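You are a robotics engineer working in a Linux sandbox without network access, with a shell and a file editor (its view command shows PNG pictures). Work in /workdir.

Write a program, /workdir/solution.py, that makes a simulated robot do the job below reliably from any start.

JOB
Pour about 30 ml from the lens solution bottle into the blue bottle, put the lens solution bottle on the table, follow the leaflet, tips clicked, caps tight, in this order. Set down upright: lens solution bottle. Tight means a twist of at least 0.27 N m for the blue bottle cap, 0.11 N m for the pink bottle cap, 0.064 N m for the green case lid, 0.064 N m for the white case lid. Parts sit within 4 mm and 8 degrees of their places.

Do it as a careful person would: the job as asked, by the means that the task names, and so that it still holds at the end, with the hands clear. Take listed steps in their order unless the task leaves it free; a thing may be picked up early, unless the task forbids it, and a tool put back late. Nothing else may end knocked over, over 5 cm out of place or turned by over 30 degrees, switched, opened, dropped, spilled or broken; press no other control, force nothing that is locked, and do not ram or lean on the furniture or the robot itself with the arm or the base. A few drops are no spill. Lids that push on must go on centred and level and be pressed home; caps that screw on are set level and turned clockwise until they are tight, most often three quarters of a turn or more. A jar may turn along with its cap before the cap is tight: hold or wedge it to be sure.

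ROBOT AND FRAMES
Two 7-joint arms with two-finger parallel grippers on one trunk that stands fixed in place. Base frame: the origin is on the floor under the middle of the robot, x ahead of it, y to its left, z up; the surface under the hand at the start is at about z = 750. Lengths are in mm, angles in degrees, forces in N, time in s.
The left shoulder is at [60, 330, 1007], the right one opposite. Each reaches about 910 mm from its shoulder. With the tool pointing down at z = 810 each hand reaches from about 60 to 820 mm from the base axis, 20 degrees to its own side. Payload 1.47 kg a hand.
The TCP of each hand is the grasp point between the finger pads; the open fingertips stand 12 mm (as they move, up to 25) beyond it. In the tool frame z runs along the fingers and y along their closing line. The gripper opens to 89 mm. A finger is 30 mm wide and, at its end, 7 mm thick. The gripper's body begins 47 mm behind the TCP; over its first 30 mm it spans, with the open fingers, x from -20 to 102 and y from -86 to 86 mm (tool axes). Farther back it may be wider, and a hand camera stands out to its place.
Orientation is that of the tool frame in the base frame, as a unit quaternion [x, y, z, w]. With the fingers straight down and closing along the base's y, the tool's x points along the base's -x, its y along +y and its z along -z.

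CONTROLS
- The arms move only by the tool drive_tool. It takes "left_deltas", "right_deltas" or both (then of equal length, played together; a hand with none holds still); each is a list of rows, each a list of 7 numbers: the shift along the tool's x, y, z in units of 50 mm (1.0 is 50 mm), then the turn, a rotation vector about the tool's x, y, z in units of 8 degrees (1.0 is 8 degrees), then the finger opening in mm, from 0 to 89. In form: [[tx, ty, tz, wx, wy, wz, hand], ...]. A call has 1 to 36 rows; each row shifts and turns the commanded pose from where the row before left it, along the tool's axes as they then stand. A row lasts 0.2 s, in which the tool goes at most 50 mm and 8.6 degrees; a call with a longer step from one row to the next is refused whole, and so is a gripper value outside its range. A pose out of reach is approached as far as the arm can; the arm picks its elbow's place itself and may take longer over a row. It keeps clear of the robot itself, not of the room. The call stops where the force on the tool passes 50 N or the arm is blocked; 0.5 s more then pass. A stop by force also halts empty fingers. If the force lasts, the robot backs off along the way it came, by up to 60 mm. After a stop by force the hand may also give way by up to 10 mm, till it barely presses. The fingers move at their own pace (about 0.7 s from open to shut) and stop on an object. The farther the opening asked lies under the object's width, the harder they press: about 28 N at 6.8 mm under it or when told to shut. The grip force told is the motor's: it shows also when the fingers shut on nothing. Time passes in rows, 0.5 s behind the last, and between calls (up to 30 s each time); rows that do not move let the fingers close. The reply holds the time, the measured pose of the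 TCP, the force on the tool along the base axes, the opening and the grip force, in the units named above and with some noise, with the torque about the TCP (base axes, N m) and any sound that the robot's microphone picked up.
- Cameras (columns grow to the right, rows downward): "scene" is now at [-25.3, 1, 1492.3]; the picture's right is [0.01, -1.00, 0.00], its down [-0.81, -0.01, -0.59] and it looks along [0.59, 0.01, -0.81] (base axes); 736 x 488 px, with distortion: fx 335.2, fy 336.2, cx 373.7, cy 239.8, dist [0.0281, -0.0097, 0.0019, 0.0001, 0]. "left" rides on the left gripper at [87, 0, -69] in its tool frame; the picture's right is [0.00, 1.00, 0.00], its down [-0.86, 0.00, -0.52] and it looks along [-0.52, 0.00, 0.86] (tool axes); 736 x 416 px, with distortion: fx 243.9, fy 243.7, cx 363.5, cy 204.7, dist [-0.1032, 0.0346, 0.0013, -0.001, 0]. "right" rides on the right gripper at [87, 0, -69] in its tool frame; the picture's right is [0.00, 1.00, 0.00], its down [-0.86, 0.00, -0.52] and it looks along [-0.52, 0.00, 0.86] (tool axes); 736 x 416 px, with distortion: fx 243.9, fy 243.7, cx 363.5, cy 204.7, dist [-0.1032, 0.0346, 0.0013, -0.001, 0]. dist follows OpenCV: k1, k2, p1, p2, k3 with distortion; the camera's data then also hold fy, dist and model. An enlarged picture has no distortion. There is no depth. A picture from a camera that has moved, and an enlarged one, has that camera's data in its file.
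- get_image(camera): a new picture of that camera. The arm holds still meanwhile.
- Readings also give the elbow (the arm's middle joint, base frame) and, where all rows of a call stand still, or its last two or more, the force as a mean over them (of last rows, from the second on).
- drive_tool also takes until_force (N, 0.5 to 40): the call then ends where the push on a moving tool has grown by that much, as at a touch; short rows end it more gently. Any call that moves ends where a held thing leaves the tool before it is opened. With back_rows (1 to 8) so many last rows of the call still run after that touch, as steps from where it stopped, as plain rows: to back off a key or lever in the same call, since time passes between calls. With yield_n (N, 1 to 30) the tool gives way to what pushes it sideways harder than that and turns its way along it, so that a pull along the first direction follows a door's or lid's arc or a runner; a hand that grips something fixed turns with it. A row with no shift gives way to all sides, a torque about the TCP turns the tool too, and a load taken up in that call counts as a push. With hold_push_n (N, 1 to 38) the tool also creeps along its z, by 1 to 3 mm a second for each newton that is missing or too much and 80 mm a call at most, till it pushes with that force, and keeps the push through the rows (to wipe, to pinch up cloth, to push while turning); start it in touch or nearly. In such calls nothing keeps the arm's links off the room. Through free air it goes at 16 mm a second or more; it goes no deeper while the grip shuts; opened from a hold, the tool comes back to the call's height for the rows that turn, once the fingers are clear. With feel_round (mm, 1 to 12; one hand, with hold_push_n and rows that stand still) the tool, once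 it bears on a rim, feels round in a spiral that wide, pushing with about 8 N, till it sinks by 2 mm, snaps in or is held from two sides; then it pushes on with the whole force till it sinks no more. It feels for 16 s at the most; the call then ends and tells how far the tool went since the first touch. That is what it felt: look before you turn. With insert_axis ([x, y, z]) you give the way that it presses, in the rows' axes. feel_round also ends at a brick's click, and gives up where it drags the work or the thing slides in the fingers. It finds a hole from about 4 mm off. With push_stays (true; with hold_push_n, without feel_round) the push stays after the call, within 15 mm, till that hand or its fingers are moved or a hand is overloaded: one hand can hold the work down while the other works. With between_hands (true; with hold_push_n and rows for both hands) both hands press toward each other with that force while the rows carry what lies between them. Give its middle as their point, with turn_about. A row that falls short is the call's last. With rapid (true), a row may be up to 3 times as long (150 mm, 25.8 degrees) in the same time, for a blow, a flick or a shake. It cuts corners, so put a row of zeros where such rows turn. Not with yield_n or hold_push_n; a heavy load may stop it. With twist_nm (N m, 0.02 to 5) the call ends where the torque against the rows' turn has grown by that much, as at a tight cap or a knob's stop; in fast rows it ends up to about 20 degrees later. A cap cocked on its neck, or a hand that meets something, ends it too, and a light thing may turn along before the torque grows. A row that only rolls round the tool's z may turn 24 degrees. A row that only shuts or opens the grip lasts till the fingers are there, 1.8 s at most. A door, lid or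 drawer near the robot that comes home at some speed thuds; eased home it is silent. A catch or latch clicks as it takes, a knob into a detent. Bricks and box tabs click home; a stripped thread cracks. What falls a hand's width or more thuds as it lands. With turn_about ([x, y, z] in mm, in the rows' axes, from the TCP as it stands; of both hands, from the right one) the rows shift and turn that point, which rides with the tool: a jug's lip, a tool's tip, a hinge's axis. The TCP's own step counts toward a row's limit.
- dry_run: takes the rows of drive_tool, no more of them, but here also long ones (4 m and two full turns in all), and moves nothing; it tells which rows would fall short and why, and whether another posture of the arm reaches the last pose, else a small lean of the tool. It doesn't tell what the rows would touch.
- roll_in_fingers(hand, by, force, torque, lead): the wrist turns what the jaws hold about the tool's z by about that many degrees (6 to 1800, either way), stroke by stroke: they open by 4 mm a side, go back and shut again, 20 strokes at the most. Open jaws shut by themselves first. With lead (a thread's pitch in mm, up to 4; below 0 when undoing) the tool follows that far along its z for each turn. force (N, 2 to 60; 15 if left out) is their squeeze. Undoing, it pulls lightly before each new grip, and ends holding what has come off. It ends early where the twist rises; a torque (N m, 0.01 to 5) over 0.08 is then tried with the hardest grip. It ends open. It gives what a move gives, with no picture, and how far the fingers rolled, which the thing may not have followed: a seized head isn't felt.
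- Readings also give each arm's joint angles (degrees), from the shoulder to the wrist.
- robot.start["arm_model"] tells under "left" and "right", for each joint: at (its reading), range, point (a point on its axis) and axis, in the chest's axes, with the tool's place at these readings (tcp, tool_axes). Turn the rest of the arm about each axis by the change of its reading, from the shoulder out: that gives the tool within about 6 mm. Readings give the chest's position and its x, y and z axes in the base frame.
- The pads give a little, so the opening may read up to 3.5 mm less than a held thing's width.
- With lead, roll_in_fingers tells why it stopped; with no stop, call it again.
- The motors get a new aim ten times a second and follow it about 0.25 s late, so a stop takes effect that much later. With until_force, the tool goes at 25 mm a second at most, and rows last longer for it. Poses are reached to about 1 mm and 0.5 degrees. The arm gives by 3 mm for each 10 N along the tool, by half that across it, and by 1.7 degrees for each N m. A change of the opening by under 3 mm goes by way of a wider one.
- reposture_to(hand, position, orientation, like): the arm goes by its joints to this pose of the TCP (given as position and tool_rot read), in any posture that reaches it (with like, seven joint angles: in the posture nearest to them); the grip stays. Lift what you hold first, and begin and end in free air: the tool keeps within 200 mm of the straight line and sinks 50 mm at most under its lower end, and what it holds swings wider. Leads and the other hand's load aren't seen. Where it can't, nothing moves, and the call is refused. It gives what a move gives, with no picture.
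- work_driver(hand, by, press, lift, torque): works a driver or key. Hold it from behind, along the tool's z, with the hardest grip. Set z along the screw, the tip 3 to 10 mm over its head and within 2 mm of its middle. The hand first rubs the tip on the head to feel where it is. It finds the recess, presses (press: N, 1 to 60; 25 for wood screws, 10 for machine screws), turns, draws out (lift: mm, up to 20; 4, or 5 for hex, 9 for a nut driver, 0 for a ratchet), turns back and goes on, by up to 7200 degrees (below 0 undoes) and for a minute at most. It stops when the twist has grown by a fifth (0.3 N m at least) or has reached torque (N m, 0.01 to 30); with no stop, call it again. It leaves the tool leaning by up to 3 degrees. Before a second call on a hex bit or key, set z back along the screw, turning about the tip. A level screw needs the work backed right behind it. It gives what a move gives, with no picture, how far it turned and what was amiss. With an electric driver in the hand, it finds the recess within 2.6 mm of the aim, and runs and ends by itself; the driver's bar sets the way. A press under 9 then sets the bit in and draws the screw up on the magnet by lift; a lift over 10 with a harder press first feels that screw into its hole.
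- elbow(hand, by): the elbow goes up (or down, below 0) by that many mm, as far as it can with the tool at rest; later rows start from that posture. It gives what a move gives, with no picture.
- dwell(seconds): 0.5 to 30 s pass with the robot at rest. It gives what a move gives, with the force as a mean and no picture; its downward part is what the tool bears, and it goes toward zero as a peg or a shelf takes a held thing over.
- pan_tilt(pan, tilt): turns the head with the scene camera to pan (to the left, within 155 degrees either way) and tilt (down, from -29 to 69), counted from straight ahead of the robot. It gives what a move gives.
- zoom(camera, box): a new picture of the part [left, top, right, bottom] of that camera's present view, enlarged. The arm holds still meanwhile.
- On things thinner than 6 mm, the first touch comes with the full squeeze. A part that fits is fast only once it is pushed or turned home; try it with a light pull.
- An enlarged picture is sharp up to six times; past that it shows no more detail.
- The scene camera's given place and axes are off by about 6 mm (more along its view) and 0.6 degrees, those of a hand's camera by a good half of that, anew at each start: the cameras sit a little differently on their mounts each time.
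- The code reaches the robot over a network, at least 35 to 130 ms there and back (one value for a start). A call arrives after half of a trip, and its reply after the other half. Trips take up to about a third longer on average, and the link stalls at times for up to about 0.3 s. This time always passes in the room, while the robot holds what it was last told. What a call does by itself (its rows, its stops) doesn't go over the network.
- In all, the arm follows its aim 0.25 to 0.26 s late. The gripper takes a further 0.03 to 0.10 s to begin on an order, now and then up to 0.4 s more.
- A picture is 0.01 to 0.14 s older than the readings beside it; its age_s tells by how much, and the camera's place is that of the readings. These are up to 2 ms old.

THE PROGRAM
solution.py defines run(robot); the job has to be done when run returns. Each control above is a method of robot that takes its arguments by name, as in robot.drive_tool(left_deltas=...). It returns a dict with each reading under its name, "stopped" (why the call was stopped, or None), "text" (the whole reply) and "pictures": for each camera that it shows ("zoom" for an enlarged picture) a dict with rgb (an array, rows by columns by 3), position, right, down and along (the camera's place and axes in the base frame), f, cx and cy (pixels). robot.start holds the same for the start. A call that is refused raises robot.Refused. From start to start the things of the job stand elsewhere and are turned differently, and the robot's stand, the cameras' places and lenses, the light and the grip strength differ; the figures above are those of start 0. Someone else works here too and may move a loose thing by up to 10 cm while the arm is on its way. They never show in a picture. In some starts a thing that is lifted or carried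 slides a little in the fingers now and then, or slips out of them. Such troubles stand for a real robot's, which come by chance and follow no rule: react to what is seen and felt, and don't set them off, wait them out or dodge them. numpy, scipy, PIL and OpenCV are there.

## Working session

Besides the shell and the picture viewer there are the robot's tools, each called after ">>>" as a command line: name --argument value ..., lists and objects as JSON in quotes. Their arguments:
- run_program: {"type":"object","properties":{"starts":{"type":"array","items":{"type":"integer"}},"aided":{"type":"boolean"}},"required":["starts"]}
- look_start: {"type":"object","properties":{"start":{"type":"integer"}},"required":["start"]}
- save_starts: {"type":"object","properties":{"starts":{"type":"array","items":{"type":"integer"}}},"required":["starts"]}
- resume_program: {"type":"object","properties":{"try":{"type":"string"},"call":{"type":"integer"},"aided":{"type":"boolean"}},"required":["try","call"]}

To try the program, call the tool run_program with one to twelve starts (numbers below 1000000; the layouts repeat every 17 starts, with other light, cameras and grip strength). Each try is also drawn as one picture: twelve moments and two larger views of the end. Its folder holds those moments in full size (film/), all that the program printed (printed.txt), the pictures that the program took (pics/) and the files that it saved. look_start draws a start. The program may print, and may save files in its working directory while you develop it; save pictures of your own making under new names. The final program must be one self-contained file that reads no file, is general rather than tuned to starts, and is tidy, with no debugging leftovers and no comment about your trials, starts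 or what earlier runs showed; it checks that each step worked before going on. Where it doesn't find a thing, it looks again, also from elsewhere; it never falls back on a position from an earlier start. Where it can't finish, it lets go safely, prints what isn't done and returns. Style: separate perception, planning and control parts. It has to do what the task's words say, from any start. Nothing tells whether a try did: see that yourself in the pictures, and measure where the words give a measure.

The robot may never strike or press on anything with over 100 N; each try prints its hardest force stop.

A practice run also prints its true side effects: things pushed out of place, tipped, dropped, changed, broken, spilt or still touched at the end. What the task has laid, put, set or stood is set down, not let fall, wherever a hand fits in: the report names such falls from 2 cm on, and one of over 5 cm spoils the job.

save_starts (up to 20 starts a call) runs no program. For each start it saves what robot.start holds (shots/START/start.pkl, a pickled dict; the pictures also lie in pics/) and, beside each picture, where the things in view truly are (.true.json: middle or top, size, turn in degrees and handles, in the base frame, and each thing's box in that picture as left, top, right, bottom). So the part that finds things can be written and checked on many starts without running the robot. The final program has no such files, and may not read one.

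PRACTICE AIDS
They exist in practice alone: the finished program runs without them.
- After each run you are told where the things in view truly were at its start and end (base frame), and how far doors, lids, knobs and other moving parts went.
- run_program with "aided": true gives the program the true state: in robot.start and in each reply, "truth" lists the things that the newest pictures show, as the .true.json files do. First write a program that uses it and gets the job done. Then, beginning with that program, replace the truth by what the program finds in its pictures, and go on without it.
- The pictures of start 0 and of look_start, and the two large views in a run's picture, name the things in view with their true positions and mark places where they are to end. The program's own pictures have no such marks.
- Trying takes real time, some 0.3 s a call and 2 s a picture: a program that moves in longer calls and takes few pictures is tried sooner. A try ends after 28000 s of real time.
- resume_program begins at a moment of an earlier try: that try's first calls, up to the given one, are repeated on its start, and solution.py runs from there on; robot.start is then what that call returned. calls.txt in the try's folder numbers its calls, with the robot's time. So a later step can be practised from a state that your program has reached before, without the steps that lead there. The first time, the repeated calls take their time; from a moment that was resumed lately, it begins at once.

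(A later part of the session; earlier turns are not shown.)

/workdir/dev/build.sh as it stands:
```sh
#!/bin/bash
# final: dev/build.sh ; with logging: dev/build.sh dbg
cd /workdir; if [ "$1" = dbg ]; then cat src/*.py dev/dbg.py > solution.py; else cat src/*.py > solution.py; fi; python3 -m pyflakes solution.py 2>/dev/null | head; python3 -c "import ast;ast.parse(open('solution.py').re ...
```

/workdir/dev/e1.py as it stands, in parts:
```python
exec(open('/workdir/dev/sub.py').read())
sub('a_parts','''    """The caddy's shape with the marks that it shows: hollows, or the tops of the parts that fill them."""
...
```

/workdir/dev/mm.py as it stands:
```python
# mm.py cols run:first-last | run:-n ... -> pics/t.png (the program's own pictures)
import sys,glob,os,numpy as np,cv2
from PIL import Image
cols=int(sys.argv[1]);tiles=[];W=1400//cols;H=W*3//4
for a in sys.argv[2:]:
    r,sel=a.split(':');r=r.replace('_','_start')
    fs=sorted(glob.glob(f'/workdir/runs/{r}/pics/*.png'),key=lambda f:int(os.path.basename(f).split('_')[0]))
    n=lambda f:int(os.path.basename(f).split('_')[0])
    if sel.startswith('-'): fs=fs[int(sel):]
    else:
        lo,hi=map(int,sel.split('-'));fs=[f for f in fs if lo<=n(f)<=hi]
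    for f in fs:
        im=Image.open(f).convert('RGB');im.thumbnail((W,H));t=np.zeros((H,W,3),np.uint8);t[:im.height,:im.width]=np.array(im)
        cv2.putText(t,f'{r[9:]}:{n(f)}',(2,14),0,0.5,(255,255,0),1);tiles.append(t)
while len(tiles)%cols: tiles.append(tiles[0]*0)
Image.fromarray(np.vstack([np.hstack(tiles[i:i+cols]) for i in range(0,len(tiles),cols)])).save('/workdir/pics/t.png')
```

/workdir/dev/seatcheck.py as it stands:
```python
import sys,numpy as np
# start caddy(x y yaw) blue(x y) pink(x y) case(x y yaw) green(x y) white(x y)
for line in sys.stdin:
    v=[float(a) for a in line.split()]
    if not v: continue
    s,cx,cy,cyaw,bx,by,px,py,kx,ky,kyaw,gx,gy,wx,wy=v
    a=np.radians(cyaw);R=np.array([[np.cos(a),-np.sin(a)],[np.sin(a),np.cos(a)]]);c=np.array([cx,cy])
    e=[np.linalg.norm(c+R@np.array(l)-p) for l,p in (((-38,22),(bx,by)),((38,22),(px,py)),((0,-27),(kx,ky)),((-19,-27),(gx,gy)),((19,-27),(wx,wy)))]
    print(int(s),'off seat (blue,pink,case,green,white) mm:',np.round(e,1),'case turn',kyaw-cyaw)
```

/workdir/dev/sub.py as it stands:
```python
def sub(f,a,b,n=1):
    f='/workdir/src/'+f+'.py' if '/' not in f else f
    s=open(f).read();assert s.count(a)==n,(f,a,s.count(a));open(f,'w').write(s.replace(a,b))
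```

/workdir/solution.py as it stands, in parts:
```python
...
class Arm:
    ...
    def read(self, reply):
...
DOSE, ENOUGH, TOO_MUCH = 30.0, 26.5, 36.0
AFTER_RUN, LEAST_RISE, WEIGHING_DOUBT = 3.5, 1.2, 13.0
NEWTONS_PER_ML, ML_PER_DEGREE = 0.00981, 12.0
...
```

```bash
cd /workdir && bash dev/build.sh; md5sum solution.py; nproc; uptime; ls -l --time-style=full-iso runs/055_*/calls.txt runs/055_*/v001.pk | awk '{print $7,$9}'; for s in 20010 214 201 6; do echo == $s; grep -h "SETBACK\|MOVED" runs/055_start$s/log.txt | cut -c1-170; sed -n '/STEP seat the white lid/,$p' runs/055_start$s/log.txt | grep -A9 "inserted" | cut -c1-170; sed -n '/STEP seat the white lid/,$p' runs/055_start$s/log.txt | grep -B3 "inserted" | cut -c1-170;  done
```

```text
bf616f1ecd73ef95632156a7952e4d2c  solution.py
2
 13:26:35 up  1:55,  0 users,  load average: 0.24, 0.11, 0.10
00:00:00.000000000 runs/055_start20010/calls.txt
12:21:57.295076556 runs/055_start20010/v001.pk
00:00:00.000000000 runs/055_start201/calls.txt
12:21:57.246325189 runs/055_start201/v001.pk
00:00:00.000000000 runs/055_start214/calls.txt
12:21:57.584564037 runs/055_start214/v001.pk
00:00:00.000000000 runs/055_start6/calls.txt
12:21:56.319060052 runs/055_start6/v001.pk
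== 20010
 427 c303    SETBACK in move the pink cap slipped out of the fingers
1234 c924   inserted [0.41 1.29 0.8 ]
1238 c928  v89 see white lid m0.91 at [ 416.94 -194.47  797.  ] err [-0.06  0.53  0.  ] lean 0/0 moved 0.3
1244 c931 STEP tighten the white lid
1244 c933 screw white lid left h81..57
1252 c937  v90 see white lid m0.78 at [ 416.67 -195.07  797.  ] err [-0.33 -0.07  0.  ] lean 0/0 moved 0.7
1256 c939   touch False short [-0.67  0.27 -0.33] F [-0.5 -0.5  0.6]
1332 c991   stroke 0.090 [ 0.02  0.01  0.04  0.    0.   -0.01  0.02  0.09] left 0 F [-1.09  0.88  3.45] w 31.0
1353 c1016   stroke 0.240 [0.09 0.08 0.1  0.08 0.1  0.11 0.12 0.24] left 6 F [-1.57  1.33  6.08] w 31.0
1354 c1017 PRINT The white lid is tight at 0.24 N m, after 282 degrees.
1358 c1021  v91 see white lid m0.82 at [ 416.11 -195.09  794.65] err [-0.89 -0.09  0.65] lean 0/0 moved 0.6
1227 c920  v88 load white lid True m0.98/1.00 s0.0 true [-0.1  -0.48 -0.1 ] lean 0/0 w 30.8
1230 c921   touch False short [-0.15 -0.77  0.4 ] F [ 0.5 -0.1  0.7]
1234 c924   touch True short [ 0.45  1.23 22.2 ] F [0.  1.  0.5]
1234 c924   inserted [0.41 1.29 0.8 ]
== 214
 279 c185    SETBACK in take the blue tip does not rest as it seemed to
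1414 c1013   inserted [ 1.05  0.19 -0.3 ]
1419 c1017  v101 see white lid m0.94 at [394.07 -31.44 797.  ] err [0.07 0.56 0.  ] lean 0/0 moved 0.5
1427 c1021 STEP tighten the white lid
1427 c1023 screw white lid left h-57..-81
1435 c1027  v102 see white lid m0.97 at [393.76 -31.77 797.  ] err [-0.24  0.23  0.  ] lean 0/0 moved 0.5
1439 c1029   touch False short [0.54 0.27 1.07] F [ 0.3 -0.5  0.1]
1519 c1080   stroke 0.070 [ 0.01 -0.01  0.    0.01  0.01  0.02  0.03  0.07] left 0 F [-1.02  1.61  4.23] w 30.8
1536 c1099   stroke 0.300 [0.02 0.03 0.07 0.08 0.07 0.11 0.11 0.3 ] left 12 F [-3.02  1.9   7.28] w 30.9
1538 c1100 PRINT The white lid is tight at 0.30 N m, after 276 degrees.
1542 c1104  v103 see white lid m0.96 at [393.8  -32.21 794.7 ] err [-0.2  -0.21  0.7 ] lean 0/0 moved 0.4
1406 c1007  v100 load white lid True m0.99/1.00 s0.0 true [ 0.39  0.29 -0.4 ] lean 0/2 w 30.8
1409 c1008   touch False short [-0.55  0.41 -0.9 ] F [0.9 0.4 0. ]
1414 c1013   touch True short [ 1.15  0.21 21.1 ] F [0.4 0.5 0.4]
1414 c1013   inserted [ 1.05  0.19 -0.3 ]
== 201
 265 c180    MOVED blue dropper tip [504.  59. 770.] -> [494. 113. 770.] tilt 0
 265 c180    SETBACK in locate the blue tip is not where it was
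1168 c867    SETBACK in locate the white lid is not where it was
1264 c924    SETBACK in locate the white lid is not where it was
1347 c971    SETBACK in locate the white lid is not where it was
1428 c1018    SETBACK in locate the white lid is not where it was
1510 c1065    SETBACK in locate the white lid is not where it was
1592 c1112    SETBACK in locate the white lid is not where it was
1674 c1159    SETBACK in locate the white lid is not where it was
1889 c1311    MOVED pink bottle [ 374. -164.  800.] -> [ 371. -164.  800.] tilt 0
1889 c1311    MOVED pink dropper tip [ 374. -164.  843.] -> [ 371. -164.  843.] tilt 0
1889 c1311    MOVED white case lid [ 324. -142.  799.] -> [ 323. -142.  794.] tilt 0
1889 c1311    SETBACK in locate the white lid is not where it was
1164 c863   inserted [-0.14  0.39 -0.3 ]
1168 c867  v86 see white lid m0.43 at [ 324.73 -145.29  797.  ] err [ 0.73 -3.29 -2.  ] lean 0/21 moved 1.7
1168 c867    SETBACK in locate the white lid is not where it was
1168 c867 PRINT Could not seat the white lid at attempt 1: the white lid is not where it was
1232 c909 survey caddy 0/0.54 lens bottle 0/0.51 blue bottle 1/1.00 pink bottle 0/1.00 blue tip 1/1.00 pink tip 0/1.00 blue cap 1/1.00 pink cap 0/1.00 case 1/1.00 green l
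1248 c915  v93 see white lid m0.62 at [ 321.79 -139.68  797.  ] err [-2.21  2.32 -2.  ] lean 0/21 moved 5.3
1257 c918 STEP tighten the white lid
1257 c920 screw white lid left h-72..-84
1264 c924  v94 see white lid m0.41 at [ 323.19 -143.37  797.  ] err [-0.81 -1.37 -2.  ] lean 0/21 moved 3.9
1264 c924    SETBACK in locate the white lid is not where it was
1158 c860  v85 load white lid True m0.99/1.00 s0.0 true [ 0.4  -0.27 -1.3 ] lean 0/2 w 31.2
1161 c861   touch False short [-0.01 -1.3  -0.5 ] F [-0.6 -0.1 -0.3]
1164 c863   touch True short [-0.11  0.2  21.1 ] F [-0.5  0.3  1.1]
1164 c863   inserted [-0.14  0.39 -0.3 ]
== 6
1102 c834   inserted [ 0.78 -0.12  0.59]
1107 c838  v79 see white lid m1.00 at [283.49 -69.46 796.52] err [-0.51  0.54 -0.48] lean 0/0 moved 0.1
1115 c842 STEP tighten the white lid
1115 c844 screw white lid left h-84..-108
1122 c848  v80 see white lid m0.97 at [283.59 -69.83 796.52] err [-0.41  0.17 -0.48] lean 0/0 moved 0.4
1126 c850   touch False short [-0.19  0.03  0.15] F [ 0.1 -0.2  0.1]
1204 c905   stroke 0.113 [ 0.    0.01  0.01 -0.01  0.06  0.1   0.13  0.11] left 0 F [-3.03  1.56  7.86] w 30.9
1215 c918   stroke 0.207 [-0.01  0.06  0.1   0.13  0.11  0.1   0.09  0.21] left 16 F [-1.53  0.87  6.96] w 30.9
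1217 c919 PRINT The white lid is tight at 0.21 N m, after 272 degrees.
1221 c923  v81 see white lid m0.97 at [284.95 -69.73 794.25] err [-0.05  0.27  0.25] lean 0/0 moved 1.4
1097 c831  v78 load white lid True m0.95/1.00 s0.0 true [-0.15 -0.52 -1.  ] lean 0/2 w 30.0
1100 c832   touch False short [-1.02 -0.54 -0.32] F [-0.2  0.1 -0.1]
1102 c834   touch True short [ 0.68 -0.24 21.98] F [ 1.  -0.9 -0.5]
1102 c834   inserted [ 0.78 -0.12  0.59]
```

```bash
cd /workdir && python3 - <<'E'
exec(open('/workdir/dev/sub.py').read())
sub('f_pouring','= 3.5, 1.2, 13.0','= 4.0, 1.2, 13.0')
E
bash dev/build.sh; cp solution.py dev/clean_056.py; md5sum solution.py; diff dev/clean_053.py solution.py
```

```text
212b0809c806ffacdee606078b26be49  solution.py
228a229,230
>     home: between which heights over its place a part that comes to a stop counts as in. Tips, caps and lids cling
>     to their base and would take it along if lifted again, so for them a stop that seems far too low counts, too.
234a237
>     home: tuple = (-3.0, 2.0)
242,243c245,246
<     SEATS[f"{colour} tip"] = Seat(f"{colour} bottle", 69.0 * UP, 7.0, 16.0)
<     SEATS[f"{colour} cap"] = Seat(f"{colour} tip", -2.0 * UP, 26.0, 3.0)
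---
>     SEATS[f"{colour} tip"] = Seat(f"{colour} bottle", 69.0 * UP, 7.0, 16.0, home=(-18.0, 2.0))
>     SEATS[f"{colour} cap"] = Seat(f"{colour} tip", -2.0 * UP, 26.0, 3.0, home=(-18.0, 4.0))
245c248
<     SEATS[f"{colour} lid"] = Seat("case", cup + 11.5 * UP, 6.5, 3.0)
---
>     SEATS[f"{colour} lid"] = Seat("case", cup + 11.5 * UP, 6.5, 3.0, home=(-18.0, 2.0))
1989c1992
< AFTER_RUN, LEAST_RISE, WEIGHING_DOUBT = 3.5, 1.2, 13.0
---
> AFTER_RUN, LEAST_RISE, WEIGHING_DOUBT = 4.0, 1.2, 13.0
2150a2154
>         lowest, highest = seat.home
2157c2161
<                     hand.touch(pose.raised(-4 - 0.8 * seat.push), seat.push, speed=1.5)
---
>                     hand.touch(pose.raised(lowest - 1 - 0.8 * seat.push), seat.push, speed=1.5)
2161c2165
<             if abs(hand.held.p[2] - target.p[2]) > 2.0:
---
>             if not lowest < hand.held.p[2] - target.p[2] < highest:
2163c2167
<             if -3.0 < hand.held.p[2] - target.p[2] < 2.0:
---
>             if lowest < hand.held.p[2] - target.p[2] < highest:
```

>>> run_program --starts '[300,301,302,303,304,305,306,307,308,309,310,311]'

```text
start 300: the program ran to its end; ended at 1623 s after 1072 calls; force stops 0; side effects: none; picture: runs/056_start300/film.png
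truly, at the start (base frame, mm): lens solution bottle middle [523.0, 463.0, 828.0], turned 23.0 degrees; blue bottle middle [607.0, 362.0, 796.0], turned 87.0 degrees; table top [765.0, 130.0, 750.0], turned -90.0 degrees; travel caddy middle [444.0, 57.0, 772.0], turned 161.0 degrees; pink bottle middle [657.0, 90.0, 796.0], turned -77.0 degrees; twin case middle [625.0, 189.0, 767.0], turned 127.0 degrees; blue dropper tip middle [398.0, 156.0, 770.0], turned 11.0 degrees; blue bottle cap middle [533.0, 330.0, 775.0], turned 179.0 degrees; pink dropper tip middle [606.0, -204.0, 770.0], turned -176.0 degrees; pink bottle cap middle [373.0, -184.0, 775.0], turned -155.0 degrees; green case lid middle [604.0, -124.0, 764.0], turned 100.0 degrees; white case lid middle [563.0, 75.0, 764.0], turned -121.0 degrees; cream work board middle [533.0, 46.0, 754.0], turned -90.0 degrees
truly, at the end (base frame, mm): lens solution bottle middle [766.0, 465.0, 828.0], turned 12.0 degrees; blue bottle middle [470.0, 26.0, 800.0], turned 60.0 degrees; table top [765.0, 130.0, 750.0], turned -90.0 degrees; travel caddy middle [442.0, 60.0, 772.0], turned 159.0 degrees; pink bottle middle [400.0, 53.0, 800.0], turned -90.0 degrees; twin case middle [452.0, 85.0, 788.0], turned 157.0 degrees; blue dropper tip middle [470.0, 26.0, 843.0], turned 3.0 degrees; blue bottle cap middle [470.0, 26.0, 842.0], turned 94.0 degrees; pink bottle cap middle [400.0, 53.0, 842.0], turned 111.0 degrees; green case lid middle [470.0, 78.0, 794.0], turned 147.0 degrees; white case lid middle [435.0, 93.0, 794.0], turned -34.0 degrees
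truly, parts that move: lens solution bottle flip lid turns from 0 (shut) to 150 (open) degrees: -0 at the start, -0 to -0 on the way, -0 at the end; outlet switch turns from -6 (shut) to 6 (open) degrees: -6 at the start, -6 to -6 on the way, -6 at the end
The blue bottle holds 29 ml by its level and 32 ml by weight.
Could not pour 30 ml into the blue bottle at attempt 1: there is no room for the left hand
The blue tip has clicked.
The pink tip has clicked.
The blue cap is tight at 0.50 N m, after 447 degrees.
The pink cap is tight at 0.28 N m, after 451 degrees.
The green lid is tight at 0.23 N m, after 282 degrees.
The white lid is tight at 0.31 N m, after 280 degrees.
The job is done.

start 301: the program ran to its end; ended at 1562 s after 1067 calls; force stops 0; side effects: none; picture: runs/056_start301/film.png
truly, at the start (base frame, mm): lens solution bottle middle [534.0, 370.0, 828.0], turned 123.0 degrees; blue bottle middle [593.0, 123.0, 796.0], turned -20.0 degrees; table top [765.0, 30.0, 750.0], turned -90.0 degrees; travel caddy middle [426.0, -85.0, 772.0], turned -130.0 degrees; pink bottle middle [537.0, -342.0, 796.0], turned 14.0 degrees; twin case middle [615.0, -66.0, 767.0], turned -21.0 degrees; blue dropper tip middle [648.0, 34.0, 770.0], turned -58.0 degrees; blue bottle cap middle [557.0, 191.0, 775.0], turned -73.0 degrees; pink dropper tip middle [633.0, -299.0, 770.0], turned 110.0 degrees; pink bottle cap middle [611.0, -155.0, 775.0], turned 147.0 degrees; green case lid middle [401.0, 117.0, 764.0], turned -20.0 degrees; white case lid middle [464.0, -310.0, 764.0], turned 43.0 degrees
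truly, at the end (base frame, mm): lens solution bottle middle [767.0, 337.0, 828.0], turned 62.0 degrees; blue bottle middle [467.0, -69.0, 800.0], turned -29.0 degrees; table top [765.0, 30.0, 750.0], turned -90.0 degrees; travel caddy middle [426.0, -85.0, 772.0], turned -130.0 degrees; pink bottle middle [419.0, -127.0, 800.0], turned 63.0 degrees; twin case middle [406.0, -67.0, 788.0], turned -131.0 degrees; pink dropper tip middle [419.0, -127.0, 843.0], turned 109.0 degrees; pink bottle cap middle [419.0, -127.0, 842.0], turned 56.0 degrees; green case lid middle [418.0, -53.0, 794.0], turned 98.0 degrees; white case lid middle [394.0, -82.0, 794.0], turned -155.0 degrees
truly, parts that move: lens solution bottle flip lid turns from 0 (shut) to 150 (open) degrees: -0 at the start, -0 to -0 on the way, -0 at the end
The blue bottle holds 30 ml by its level and 31 ml by weight.
The blue tip has clicked.
The pink tip has clicked.
The blue cap is tight at 0.44 N m, after 455 degrees.
The pink cap is tight at 0.60 N m, after 453 degrees.
The green lid is tight at 0.19 N m, after 285 degrees.
The white lid is tight at 0.17 N m, after 267 degrees.
The job is done.

start 302: the program ran to its end; ended at 1830 s after 1287 calls; force stops 0; side effects: none; picture: runs/056_start302/film.png
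truly, at the start (base frame, mm): lens solution bottle middle [409.0, 348.0, 828.0], turned -49.0 degrees; blue bottle middle [576.0, -11.0, 796.0], turned -14.0 degrees; table top [665.0, 30.0, 750.0], turned -90.0 degrees; travel caddy middle [360.0, -129.0, 772.0], turned -177.0 degrees; pink bottle middle [438.0, 4.0, 796.0], turned 12.0 degrees; twin case middle [523.0, -207.0, 767.0], turned -169.0 degrees; blue dropper tip middle [291.0, 199.0, 770.0], turned -151.0 degrees; blue bottle cap middle [420.0, 218.0, 775.0], turned 163.0 degrees; pink dropper tip middle [383.0, -288.0, 770.0], turned 25.0 degrees; pink bottle cap middle [461.0, -349.0, 775.0], turned 9.0 degrees; green case lid middle [324.0, -2.0, 764.0], turned 42.0 degrees; white case lid middle [523.0, 48.0, 764.0], turned 86.0 degrees; cream work board middle [426.0, -97.0, 754.0], turned -90.0 degrees
truly, at the end (base frame, mm): lens solution bottle middle [670.0, 318.0, 828.0], turned -139.0 degrees; blue bottle middle [397.0, -149.0, 800.0], turned -15.0 degrees; table top [665.0, 30.0, 750.0], turned -90.0 degrees; travel caddy middle [360.0, -128.0, 772.0], turned -178.0 degrees; pink bottle middle [323.0, -151.0, 800.0], turned 18.0 degrees; twin case middle [359.0, -101.0, 788.0], turned -179.0 degrees; blue dropper tip middle [397.0, -149.0, 843.0], turned -152.0 degrees; blue bottle cap middle [397.0, -149.0, 842.0], turned 78.0 degrees; pink dropper tip middle [323.0, -151.0, 843.0], turned 21.0 degrees; pink bottle cap middle [323.0, -151.0, 842.0], turned -84.0 degrees; green case lid middle [378.0, -101.0, 794.0], turned 111.0 degrees; white case lid middle [340.0, -102.0, 794.0], turned -164.0 degrees
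truly, parts that move: lens solution bottle flip lid turns from 0 (shut) to 150 (open) degrees: -0 at the start, -0 to -0 on the way, -0 at the end
The blue bottle holds 28 ml by its level and 30 ml by weight.
Could not seat the blue tip at attempt 1: the blue tip is not where it was
The blue tip has clicked.
The pink tip has clicked.
The blue cap is tight at 0.47 N m, after 445 degrees.
The pink cap is tight at 0.62 N m, after 452 degrees.
The green lid is tight at 0.20 N m, after 282 degrees.
The white lid is tight at 0.20 N m, after 274 degrees.
The job is done.

start 303: the program ran to its end; ended at 1656 s after 1266 calls; force stops 0; side effects: none; picture: runs/056_start303/film.png
truly, at the start (base frame, mm): lens solution bottle middle [398.0, 319.0, 828.0], turned 125.0 degrees; blue bottle middle [263.0, 9.0, 796.0], turned -84.0 degrees; table top [665.0, -20.0, 750.0], turned -90.0 degrees; travel caddy middle [353.0, -125.0, 772.0], turned -91.0 degrees; pink bottle middle [253.0, -177.0, 796.0], turned 16.0 degrees; twin case middle [519.0, -135.0, 767.0], turned -173.0 degrees; blue dropper tip middle [504.0, 59.0, 770.0], turned -109.0 degrees; blue bottle cap middle [536.0, 6.0, 775.0], turned 44.0 degrees; pink dropper tip middle [318.0, -241.0, 770.0], turned -58.0 degrees; pink bottle cap middle [295.0, -317.0, 775.0], turned 96.0 degrees; green case lid middle [505.0, -306.0, 764.0], turned 18.0 degrees; white case lid middle [446.0, -122.0, 764.0], turned -31.0 degrees; cream work board middle [408.0, -126.0, 754.0], turned -91.0 degrees
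truly, at the end (base frame, mm): lens solution bottle middle [655.0, 287.0, 828.0], turned 46.0 degrees; blue bottle middle [377.0, -89.0, 800.0], turned -5.0 degrees; table top [665.0, -20.0, 750.0], turned -90.0 degrees; travel caddy middle [353.0, -126.0, 772.0], turned -92.0 degrees; pink bottle middle [375.0, -165.0, 800.0], turned -26.0 degrees; twin case middle [327.0, -126.0, 788.0], turned -93.0 degrees; blue dropper tip middle [377.0, -89.0, 843.0], turned -109.0 degrees; blue bottle cap middle [377.0, -89.0, 842.0], turned -37.0 degrees; pink dropper tip middle [375.0, -165.0, 843.0], turned -60.0 degrees; pink bottle cap middle [375.0, -165.0, 842.0], turned 45.0 degrees; green case lid middle [327.0, -107.0, 794.0], turned 176.0 degrees; white case lid middle [326.0, -145.0, 794.0], turned -23.0 degrees
truly, parts that move: lens solution bottle flip lid turns from 0 (shut) to 150 (open) degrees: -0 at the start, -0 to -0 on the way, -0 at the end
The blue bottle holds 30 ml by its level and 28 ml by weight.
The blue tip has clicked.
The pink tip has clicked.
The blue cap is tight at 0.43 N m, after 443 degrees.
The pink cap is tight at 0.66 N m, after 454 degrees.
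The green lid is tight at 0.26 N m, after 286 degrees.
The white lid is tight at 0.20 N m, after 272 degrees.
The job is done.

start 304: the program ran to its end; ended at 1591 s after 1055 calls; force stops 0; side effects: none; picture: runs/056_start304/film.png
truly, at the start (base frame, mm): lens solution bottle middle [442.0, 316.0, 828.0], turned 160.0 degrees; blue bottle middle [332.0, -196.0, 796.0], turned -91.0 degrees; table top [715.0, -20.0, 750.0], turned -90.0 degrees; travel caddy middle [380.0, -67.0, 772.0], turned -16.0 degrees; pink bottle middle [571.0, -245.0, 796.0], turned -146.0 degrees; twin case middle [595.0, 25.0, 767.0], turned -105.0 degrees; blue dropper tip middle [335.0, 44.0, 770.0], turned -15.0 degrees; blue bottle cap middle [585.0, -143.0, 775.0], turned -162.0 degrees; pink dropper tip middle [524.0, -85.0, 770.0], turned -176.0 degrees; pink bottle cap middle [318.0, -288.0, 775.0], turned 54.0 degrees; green case lid middle [319.0, 136.0, 764.0], turned -21.0 degrees; white case lid middle [425.0, -230.0, 764.0], turned -39.0 degrees
truly, at the end (base frame, mm): lens solution bottle middle [718.0, 305.0, 828.0], turned 70.0 degrees; blue bottle middle [350.0, -36.0, 800.0], turned -82.0 degrees; table top [715.0, -20.0, 750.0], turned -90.0 degrees; travel caddy middle [381.0, -69.0, 772.0], turned -17.0 degrees; pink bottle middle [423.0, -58.0, 800.0], turned -161.0 degrees; twin case middle [373.0, -94.0, 788.0], turned -18.0 degrees; blue bottle cap middle [350.0, -36.0, 842.0], turned 115.0 degrees; pink dropper tip middle [423.0, -58.0, 843.0], turned -180.0 degrees; pink bottle cap middle [423.0, -58.0, 842.0], turned -11.0 degrees; green case lid middle [355.0, -89.0, 794.0], turned 7.0 degrees; white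 case lid middle [391.0, -100.0, 794.0], turned 48.0 degrees
truly, parts that move: lens solution bottle flip lid turns from 0 (shut) to 150 (open) degrees: -0 at the start, -0 to -0 on the way, -0 at the end
The blue bottle holds 28 ml by its level and 28 ml by weight.
The blue tip has clicked.
The pink tip has clicked.
The blue cap is tight at 0.43 N m, after 444 degrees.
The pink cap is tight at 0.32 N m, after 452 degrees.
The green lid is tight at 0.31 N m, after 284 degrees.
The white lid is tight at 0.16 N m, after 274 degrees.
The job is done.

start 305: the program ran to its end; ended at 1711 s after 1248 calls; force stops 0; side effects: none; picture: runs/056_start305/film.png
truly, at the start (base frame, mm): lens solution bottle middle [449.0, 402.0, 828.0], turned -180.0 degrees; blue bottle middle [318.0, 138.0, 796.0], turned -150.0 degrees; table top [665.0, 80.0, 750.0], turned -90.0 degrees; travel caddy middle [283.0, -45.0, 772.0], turned -88.0 degrees; pink bottle middle [459.0, 85.0, 796.0], turned 36.0 degrees; twin case middle [548.0, -172.0, 767.0], turned -2.0 degrees; blue dropper tip middle [496.0, 216.0, 770.0], turned -146.0 degrees; blue bottle cap middle [529.0, -61.0, 775.0], turned -11.0 degrees; pink dropper tip middle [354.0, -332.0, 770.0], turned 100.0 degrees; pink bottle cap middle [536.0, 53.0, 775.0], turned 132.0 degrees; green case lid middle [444.0, 167.0, 764.0], turned 70.0 degrees; white case lid middle [377.0, 128.0, 764.0], turned 27.0 degrees; cream work board middle [419.0, -40.0, 754.0], turned -93.0 degrees
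truly, at the end (base frame, mm): lens solution bottle middle [672.0, 352.0, 828.0], turned 119.0 degrees; blue bottle middle [307.0, -7.0, 800.0], turned 117.0 degrees; table top [665.0, 80.0, 750.0], turned -90.0 degrees; travel caddy middle [285.0, -46.0, 772.0], turned -90.0 degrees; pink bottle middle [308.0, -83.0, 800.0], turned -7.0 degrees; twin case middle [259.0, -46.0, 788.0], turned -91.0 degrees; blue bottle cap middle [307.0, -7.0, 842.0], turned -107.0 degrees; pink bottle cap middle [308.0, -83.0, 842.0], turned 38.0 degrees; green case lid middle [259.0, -27.0, 794.0], turned -144.0 degrees; white case lid middle [259.0, -65.0, 794.0], turned 47.0 degrees
truly, parts that move: lens solution bottle flip lid turns from 0 (shut) to 150 (open) degrees: -0 at the start, -0 to -0 on the way, -0 at the end
The blue bottle holds 31 ml by its level and 30 ml by weight.
The blue tip has clicked.
The pink tip has clicked.
The blue cap is tight at 0.46 N m, after 447 degrees.
The pink cap is tight at 0.53 N m, after 454 degrees.
The green lid is tight at 0.26 N m, after 280 degrees.
The white lid is tight at 0.18 N m, after 274 degrees.
The job is done.

start 306: the program ran to its end; ended at 1523 s after 1055 calls; force stops 0; side effects: none; picture: runs/056_start306/film.png
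truly, at the start (base frame, mm): lens solution bottle middle [443.0, 334.0, 828.0], turned -104.0 degrees; blue bottle middle [518.0, 91.0, 796.0], turned 172.0 degrees; table top [665.0, -20.0, 750.0], turned -90.0 degrees; travel caddy middle [528.0, -57.0, 772.0], turned 166.0 degrees; pink bottle middle [376.0, -293.0, 796.0], turned -144.0 degrees; twin case middle [556.0, -181.0, 767.0], turned -163.0 degrees; blue dropper tip middle [268.0, 41.0, 770.0], turned -136.0 degrees; blue bottle cap middle [377.0, 160.0, 775.0], turned -54.0 degrees; pink dropper tip middle [509.0, -278.0, 770.0], turned -179.0 degrees; pink bottle cap middle [450.0, -203.0, 775.0], turned 153.0 degrees; green case lid middle [278.0, -46.0, 764.0], turned 96.0 degrees; white case lid middle [418.0, -409.0, 764.0], turned 57.0 degrees; cream work board middle [416.0, -144.0, 754.0], turned -90.0 degrees
truly, at the end (base frame, mm): lens solution bottle middle [670.0, 304.0, 828.0], turned -163.0 degrees; blue bottle middle [548.0, -95.0, 800.0], turned 142.0 degrees; table top [665.0, -20.0, 750.0], turned -90.0 degrees; travel caddy middle [523.0, -58.0, 772.0], turned 154.0 degrees; pink bottle middle [479.0, -62.0, 800.0], turned -165.0 degrees; twin case middle [535.0, -34.0, 788.0], turned 152.0 degrees; blue dropper tip middle [548.0, -95.0, 843.0], turned -146.0 degrees; blue bottle cap middle [548.0, -95.0, 842.0], turned -146.0 degrees; pink dropper tip middle [479.0, -62.0, 843.0], turned 149.0 degrees; pink bottle cap middle [479.0, -62.0, 842.0], turned 52.0 degrees; green case lid middle [552.0, -43.0, 794.0], turned 132.0 degrees; white case lid middle [518.0, -25.0, 794.0], turned 136.0 degrees
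truly, parts that move: lens solution bottle flip lid turns from 0 (shut) to 150 (open) degrees: -0 at the start, -0 to -0 on the way, -0 at the end
The blue bottle holds 28 ml by its level and 27 ml by weight.
The blue tip has clicked.
Could not seat the pink tip at attempt 1: the pink tip is not where it was
The pink tip has clicked.
The blue cap is tight at 0.42 N m, after 444 degrees.
The pink cap is tight at 0.28 N m, after 452 degrees.
The green lid is tight at 0.28 N m, after 282 degrees.
The white lid is tight at 0.20 N m, after 288 degrees.
The job is done.

start 307: the program ran to its end; ended at 1757 s after 1212 calls; force stops 0; side effects: none; picture: runs/056_start307/film.png
truly, at the start (base frame, mm): lens solution bottle middle [431.0, 258.0, 828.0], turned -125.0 degrees; blue bottle middle [397.0, -56.0, 796.0], turned 9.0 degrees; table top [665.0, -70.0, 750.0], turned -90.0 degrees; travel caddy middle [382.0, -191.0, 772.0], turned 47.0 degrees; pink bottle middle [318.0, 31.0, 796.0], turned -110.0 degrees; twin case middle [557.0, -108.0, 767.0], turned -14.0 degrees; blue dropper tip middle [285.0, 139.0, 770.0], turned -135.0 degrees; blue bottle cap middle [480.0, 2.0, 775.0], turned 116.0 degrees; pink dropper tip middle [443.0, -312.0, 770.0], turned 122.0 degrees; pink bottle cap middle [264.0, -352.0, 775.0], turned 121.0 degrees; green case lid middle [556.0, -19.0, 764.0], turned -82.0 degrees; white case lid middle [527.0, -242.0, 764.0], turned -49.0 degrees; cream work board middle [416.0, -172.0, 754.0], turned -93.0 degrees
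truly, at the end (base frame, mm): lens solution bottle middle [669.0, 225.0, 828.0], turned 175.0 degrees; blue bottle middle [343.0, -202.0, 800.0], turned -141.0 degrees; table top [665.0, -70.0, 750.0], turned -90.0 degrees; travel caddy middle [385.0, -190.0, 772.0], turned 46.0 degrees; pink bottle middle [395.0, -147.0, 800.0], turned -64.0 degrees; twin case middle [404.0, -208.0, 788.0], turned 44.0 degrees; blue dropper tip middle [343.0, -202.0, 843.0], turned -145.0 degrees; blue bottle cap middle [343.0, -202.0, 842.0], turned 4.0 degrees; pink dropper tip middle [395.0, -147.0, 843.0], turned 117.0 degrees; pink bottle cap middle [395.0, -147.0, 842.0], turned 76.0 degrees; green case lid middle [391.0, -222.0, 794.0], turned 36.0 degrees; white case lid middle [418.0, -195.0, 794.0], turned 109.0 degrees
truly, parts that move: lens solution bottle flip lid turns from 0 (shut) to 150 (open) degrees: -0 at the start, -0 to -0 on the way, -0 at the end
The blue bottle holds 31 ml by its level and 34 ml by weight.
The blue tip has clicked.
The pink tip has clicked.
Could not seat the blue cap at attempt 1: the blue cap is not where it was
The blue cap is tight at 0.48 N m, after 456 degrees.
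The pink cap is tight at 0.28 N m, after 454 degrees.
The green lid is tight at 0.19 N m, after 270 degrees.
The white lid is tight at 0.31 N m, after 278 degrees.
The job is done.

start 308: the program ran to its end; ended at 1739 s after 1135 calls; force stops 0; side effects: none; picture: runs/056_start308/film.png
truly, at the start (base frame, mm): lens solution bottle middle [447.0, 423.0, 828.0], turned 104.0 degrees; blue bottle middle [367.0, 107.0, 796.0], turned -66.0 degrees; table top [665.0, 80.0, 750.0], turned -90.0 degrees; travel caddy middle [383.0, -11.0, 772.0], turned 97.0 degrees; pink bottle middle [443.0, -317.0, 796.0], turned -21.0 degrees; twin case middle [526.0, -16.0, 767.0], turned -19.0 degrees; blue dropper tip middle [522.0, -73.0, 770.0], turned -28.0 degrees; blue bottle cap middle [520.0, 150.0, 775.0], turned -36.0 degrees; pink dropper tip middle [296.0, -254.0, 770.0], turned 76.0 degrees; pink bottle cap middle [368.0, -167.0, 775.0], turned 93.0 degrees; green case lid middle [342.0, 243.0, 764.0], turned 123.0 degrees; white case lid middle [545.0, 46.0, 764.0], turned 35.0 degrees
truly, at the end (base frame, mm): lens solution bottle middle [655.0, 367.0, 828.0], turned 65.0 degrees; blue bottle middle [366.0, -52.0, 800.0], turned -17.0 degrees; table top [665.0, 80.0, 750.0], turned -90.0 degrees; travel caddy middle [383.0, -11.0, 772.0], turned 96.0 degrees; pink bottle middle [357.0, 24.0, 800.0], turned -84.0 degrees; twin case middle [410.0, -9.0, 788.0], turned 94.0 degrees; blue dropper tip middle [366.0, -52.0, 843.0], turned -39.0 degrees; blue bottle cap middle [366.0, -52.0, 842.0], turned -118.0 degrees; pink dropper tip middle [357.0, 24.0, 843.0], turned 53.0 degrees; pink bottle cap middle [357.0, 24.0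, 842.0], turned -18.0 degrees; green case lid middle [412.0, -28.0, 794.0], turned 139.0 degrees; white case lid middle [409.0, 10.0, 794.0], turned 62.0 degrees
truly, parts that move: lens solution bottle flip lid turns from 0 (shut) to 150 (open) degrees: -0 at the start, -0 to -0 on the way, -0 at the end
Could not pour 30 ml into the blue bottle at attempt 1: there is no room for the left hand
The blue bottle holds 29 ml by its level and 30 ml by weight.
The blue tip has clicked.
The pink tip has clicked.
The blue cap is tight at 0.43 N m, after 443 degrees.
The pink cap is tight at 0.53 N m, after 480 degrees.
The green lid is tight at 0.17 N m, after 275 degrees.
The white lid is tight at 0.26 N m, after 282 degrees.
The job is done.

start 309: the program ran to its end; ended at 1940 s after 1343 calls; force stops 0; side effects: none; picture: runs/056_start309/film.png
truly, at the start (base frame, mm): lens solution bottle middle [408.0, 343.0, 828.0], turned 0.0 degrees; blue bottle middle [417.0, -125.0, 796.0], turned 6.0 degrees; table top [665.0, 30.0, 750.0], turned -90.0 degrees; travel caddy middle [549.0, -150.0, 772.0], turned 91.0 degrees; pink bottle middle [300.0, -69.0, 796.0], turned -24.0 degrees; twin case middle [524.0, 197.0, 767.0], turned -84.0 degrees; blue dropper tip middle [423.0, 246.0, 770.0], turned 93.0 degrees; blue bottle cap middle [461.0, 191.0, 775.0], turned -9.0 degrees; pink dropper tip middle [443.0, 0.0, 770.0], turned 146.0 degrees; pink bottle cap middle [373.0, -250.0, 775.0], turned -6.0 degrees; green case lid middle [577.0, -29.0, 764.0], turned -121.0 degrees; white case lid middle [499.0, 71.0, 764.0], turned -110.0 degrees; cream work board middle [433.0, -68.0, 754.0], turned -91.0 degrees
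truly, at the end (base frame, mm): lens solution bottle middle [684.0, 335.0, 828.0], turned -73.0 degrees; blue bottle middle [528.0, -186.0, 800.0], turned 45.0 degrees; table top [665.0, 30.0, 750.0], turned -90.0 degrees; travel caddy middle [551.0, -148.0, 772.0], turned 88.0 degrees; pink bottle middle [531.0, -110.0, 800.0], turned -66.0 degrees; twin case middle [578.0, -150.0, 788.0], turned 86.0 degrees; blue dropper tip middle [528.0, -186.0, 843.0], turned 128.0 degrees; blue bottle cap middle [528.0, -186.0, 842.0], turned -89.0 degrees; pink dropper tip middle [531.0, -110.0, 843.0], turned 142.0 degrees; pink bottle cap middle [531.0, -110.0, 842.0], turned -97.0 degrees; green case lid middle [577.0, -169.0, 794.0], turned 35.0 degrees; white case lid middle [580.0, -131.0, 794.0], turned -91.0 degrees
truly, parts that move: lens solution bottle flip lid turns from 0 (shut) to 150 (open) degrees: -0 at the start, -0 to -0 on the way, -0 at the end
The blue bottle holds 27 ml by its level and 26 ml by weight.
Could not seat the blue tip at attempt 1: the blue tip slipped out of the fingers
Could not seat the blue tip at attempt 2: the blue tip is not where it was
The blue tip has clicked.
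The pink tip has clicked.
The blue cap is tight at 0.49 N m, after 450 degrees.
The pink cap is tight at 0.32 N m, after 452 degrees.
The green lid is tight at 0.18 N m, after 271 degrees.
The white lid is tight at 0.30 N m, after 279 degrees.
The job is done.

start 310: the program ran to its end; ended at 1868 s after 1223 calls; force stops 0; side effects: none; picture: runs/056_start310/film.png
truly, at the start (base frame, mm): lens solution bottle middle [367.0, 256.0, 828.0], turned -132.0 degrees; blue bottle middle [365.0, -92.0, 796.0], turned 149.0 degrees; table top [665.0, -70.0, 750.0], turned -90.0 degrees; travel caddy middle [543.0, -29.0, 772.0], turned -93.0 degrees; pink bottle middle [417.0, -226.0, 796.0], turned 55.0 degrees; twin case middle [504.0, -285.0, 767.0], turned 67.0 degrees; blue dropper tip middle [554.0, -148.0, 770.0], turned 29.0 degrees; blue bottle cap middle [435.0, 130.0, 775.0], turned 63.0 degrees; pink dropper tip middle [457.0, -357.0, 770.0], turned 7.0 degrees; pink bottle cap middle [291.0, -157.0, 775.0], turned 47.0 degrees; green case lid middle [392.0, -148.0, 764.0], turned 180.0 degrees; white case lid middle [257.0, -61.0, 764.0], turned 68.0 degrees
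truly, at the end (base frame, mm): lens solution bottle middle [654.0, 242.0, 828.0], turned 128.0 degrees; blue bottle middle [568.0, 5.0, 800.0], turned -172.0 degrees; table top [665.0, -70.0, 750.0], turned -90.0 degrees; travel caddy middle [544.0, -30.0, 772.0], turned -94.0 degrees; pink bottle middle [563.0, -70.0, 800.0], turned 119.0 degrees; twin case middle [517.0, -29.0, 788.0], turned -96.0 degrees; blue dropper tip middle [568.0, 5.0, 843.0], turned 28.0 degrees; blue bottle cap middle [568.0, 5.0, 842.0], turned -16.0 degrees; pink dropper tip middle [563.0, -70.0, 843.0], turned 3.0 degrees; pink bottle cap middle [563.0, -70.0, 842.0], turned -45.0 degrees; green case lid middle [519.0, -10.0, 794.0], turned -23.0 degrees; white case lid middle [515.0, -48.0, 794.0], turned -94.0 degrees
truly, parts that move: lens solution bottle flip lid turns from 0 (shut) to 150 (open) degrees: -0 at the start, -0 to -0 on the way, -0 at the end
The blue bottle holds 29 ml by its level and 30 ml by weight.
Could not seat the pink bottle at attempt 1: the pink bottle slipped out of the fingers
The blue tip has clicked.
The pink tip has clicked.
Could not seat the blue cap at attempt 1: the blue cap is not where it was
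The blue cap is tight at 0.44 N m, after 443 degrees.
The pink cap is tight at 0.63 N m, after 454 degrees.
The green lid is tight at 0.21 N m, after 300 degrees.
The white lid is tight at 0.26 N m, after 275 degrees.
The job is done.

start 311: the program ran to its end; ended at 1624 s after 1132 calls; force stops 0; side effects: none; picture: runs/056_start311/film.png
truly, at the start (base frame, mm): lens solution bottle middle [488.0, 308.0, 828.0], turned 126.0 degrees; blue bottle middle [366.0, -18.0, 796.0], turned -46.0 degrees; table top [715.0, -20.0, 750.0], turned -90.0 degrees; travel caddy middle [459.0, -80.0, 772.0], turned 85.0 degrees; pink bottle middle [618.0, -169.0, 796.0], turned -74.0 degrees; twin case middle [571.0, 181.0, 767.0], turned 160.0 degrees; blue dropper tip middle [463.0, 62.0, 770.0], turned 66.0 degrees; blue bottle cap middle [535.0, 89.0, 775.0], turned -92.0 degrees; pink dropper tip middle [352.0, -371.0, 770.0], turned -31.0 degrees; pink bottle cap middle [562.0, -224.0, 775.0], turned 99.0 degrees; green case lid middle [474.0, 165.0, 764.0], turned 175.0 degrees; white case lid middle [431.0, -270.0, 764.0], turned 90.0 degrees; cream work board middle [476.0, -89.0, 754.0], turned -93.0 degrees
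truly, at the end (base frame, mm): lens solution bottle middle [719.0, 320.0, 828.0], turned 72.0 degrees; blue bottle middle [437.0, -113.0, 800.0], turned -10.0 degrees; table top [715.0, -20.0, 750.0], turned -90.0 degrees; travel caddy middle [465.0, -79.0, 772.0], turned 80.0 degrees; pink bottle middle [450.0, -38.0, 800.0], turned -129.0 degrees; twin case middle [492.0, -84.0, 788.0], turned 79.0 degrees; blue dropper tip middle [437.0, -113.0, 843.0], turned 62.0 degrees; blue bottle cap middle [437.0, -113.0, 842.0], turned 177.0 degrees; pink dropper tip middle [450.0, -38.0, 843.0], turned -10.0 degrees; pink bottle cap middle [450.0, -38.0, 842.0], turned 5.0 degrees; green case lid middle [488.0, -103.0, 794.0], turned -41.0 degrees; white case lid middle [495.0, -65.0, 794.0], turned -83.0 degrees
truly, parts that move: lens solution bottle flip lid turns from 0 (shut) to 150 (open) degrees: -0 at the start, -0 to -0 on the way, -0 at the end
The blue bottle holds 28 ml by its level and 25 ml by weight.
The blue tip has clicked.
Could not seat the pink tip at attempt 1: the pink tip slipped out of the fingers
The pink tip has clicked.
The blue cap is tight at 0.48 N m, after 449 degrees.
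The pink cap is tight at 0.42 N m, after 454 degrees.
The green lid is tight at 0.26 N m, after 277 degrees.
The white lid is tight at 0.30 N m, after 279 degrees.
The job is done.
```

```bash
cd /workdir; python3 dev/seatcheck.py <<'E'
300 442 60 159 470 26 400 53 452 85 157 470 78 435 93
301 426 -85 -130 467 -69 419 -127 406 -67 -131 418 -53 394 -82
302 360 -128 -178 397 -149 323 -151 359 -101 -179 378 -101 340 -102
303 353 -126 -92 377 -89 375 -165 327 -126 -93 327 -107 326 -145
304 381 -69 -17 350 -36 423 -58 373 -94 -18 355 -89 391 -100
305 285 -46 -90 307 -7 308 -83 259 -46 -91 259 -27 259 -65
306 523 -58 154 548 -95 479 -62 535 -34 152 552 -43 518 -25
307 385 -190 46 343 -202 395 -147 404 -208 44 391 -222 418 -195
308 383 -11 96 366 -52 357 24 410 -9 94 412 -28 409 10
309 551 -148 88 528 -186 531 -110 578 -150 86 577 -169 580 -131
310 544 -30 -94 568 5 563 -70 517 -29 -96 519 -10 515 -48
311 465 -79 80 437 -113 450 -38 492 -84 79 488 -103 495 -65
E
python3 dev/mm.py 10 $(for s in 300 301 302 303 304 305 306 307 308 309 310 311; do echo 056_$s:-5; done); sed -n '/^def courses/,/^def best_course/p' src/c_reach.py | tail -20; sed -n '/^class Room/,/^def walk/p' src/c_reach.py
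```

```text
300 off seat (blue,pink,case,green,white) mm: [0.4 1.4 0.4 0.7 1.4] case turn -2.0
301 off seat (blue,pink,case,green,white) mm: [1.1 1.4 0.9 0.5 0.9] case turn -1.0
302 off seat (blue,pink,case,green,white) mm: [1.8 0.4 0.1 0.6 0.3] case turn -1.0
303 off seat (blue,pink,case,green,white) mm: [0.7 1.4 1.4 1.  1.2] case turn -1.0
304 off seat (blue,pink,case,green,white) mm: [1.4 1.3 0.8 0.3 0.5] case turn -1.0
305 off seat (blue,pink,case,green,white) mm: [1.  1.4 1.  1.  1. ] case turn -1.0
306 off seat (blue,pink,case,green,white) mm: [0.8 0.9 0.3 0.9 0.5] case turn -2.0
307 off seat (blue,pink,case,green,white) mm: [0.2 0.7 0.9 0.5 0.4] case turn -2.0
308 off seat (blue,pink,case,green,white) mm: [1.3 0.5 0.8 0.9 1.3] case turn -2.0
309 off seat (blue,pink,case,green,white) mm: [0.9 1.  1.1 1.1 1.7] case turn -2.0
310 off seat (blue,pink,case,green,white) mm: [1.5 0.6 0.9 1.  1.2] case turn -2.0
311 off seat (blue,pink,case,green,white) mm: [0.5 0.3 0.5 0.7 0.1] case turn -1.0
            poses = stance.facing(poses)
            if len(poses) > 1 and np.linalg.norm(stance.within_reach(poses[0]).p - poses[0].p) < 20:
                poses[0] = stance.within_reach(poses[0])
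            first = working.roughly_at(route(stance, poses[0], lowest, 60)[2:], 240.0 if len(options) > 8 else 40.0)
            keys = [first, *first.along(poses[1:], 200.0, 60.0)] if first else [None]
            gaps = keys[-1] and np.min([room.gaps(key) for key in keys], axis=0)
            if keys[-1] and gaps.min() > 0:
                cost += crowding(gaps) + first.strain() + keys[-1].strain() + chance.uniform(0, 0.3 * attempt)
                ranked.append((cost + abs(poses[0].heading - stance.pose.heading) / 1000, poses, first))
    for cost, poses, first in sorted(ranked, key=lambda entry: entry[0]):
        for detour, rise in itertools.product((0, 90, 180), (0, 45, 110, 180)) if walk(first, poses, room, 0.5) else ():
            path = route(stance, poses[0], lowest + rise, detour)
            there = walk(stance, path, room, 10.0)
            end = there and walk(replace(there, **at_work), poses, room, 0.5)
            if end and not (stance.shortfall and stance.shortfall(path + poses[1:])):
                yield Course(path, poses, end.width, end, cost)
                break


def best_course(*arguments, **options):
class Room:
    """What an arm has to keep clear of: the table, things on it, the leaflet and the other arm."""

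    def __init__(self, world, other, ignored=()):
        self.world, self.other = world, other.berth()
        columns = [(*shoulder[:2], 62.0, 900.0) for shoulder in SHOULDER.values()]
        if world:
            columns += [column for thing in world.others(*ignored) for column in thing.columns] + world.clutter
        self.columns = np.array(columns)

    def gaps(self, stance):
        """The least distance to each column, the table, the leaflet and the other arm."""
        centres, radii = stance.spheres()
        gaps = np.full(len(self.columns) + 3, 60.0)
        low = centres[:, 2] - radii < self.columns[:, 3].max() + 20
        if low.any():
            flat = distance.cdist(centres[low, :2], self.columns[:, :2]) - self.columns[:, 2]
            above = centres[low, 2:] - self.columns[:, 3]
            outside = np.hypot(np.maximum(flat, 0), np.maximum(above, 0))
            gaps[:-3] = (outside + np.minimum(np.maximum(flat, above), 0) - radii[low, None]).min(axis=0)
        if self.world:
            gaps[-3] = (centres[:, 2] - radii - self.world.support(centres, radii / 3)).min()
            gaps[-2] = (self.world.off_leaflet(centres) - radii).min() - 8
        gaps[-1] = (distance.cdist(centres, self.other[0]) - radii[:, None] - self.other[1]).min() - 4
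        return gaps


def crowding(gaps):
    """A cost that grows as things come close."""
    return float(np.sum(np.sort(np.maximum(1 - gaps / 20, 0) ** 2)[-8:]))


@dataclass(frozen=True, eq=False)
class Course:
    """A way (path) to the first of some working poses, the opening there, and the stance at the end."""
    path: list
    poses: list
    width: float
    end: Stance
    cost: float


def walk(stance, path, room, margin):
```

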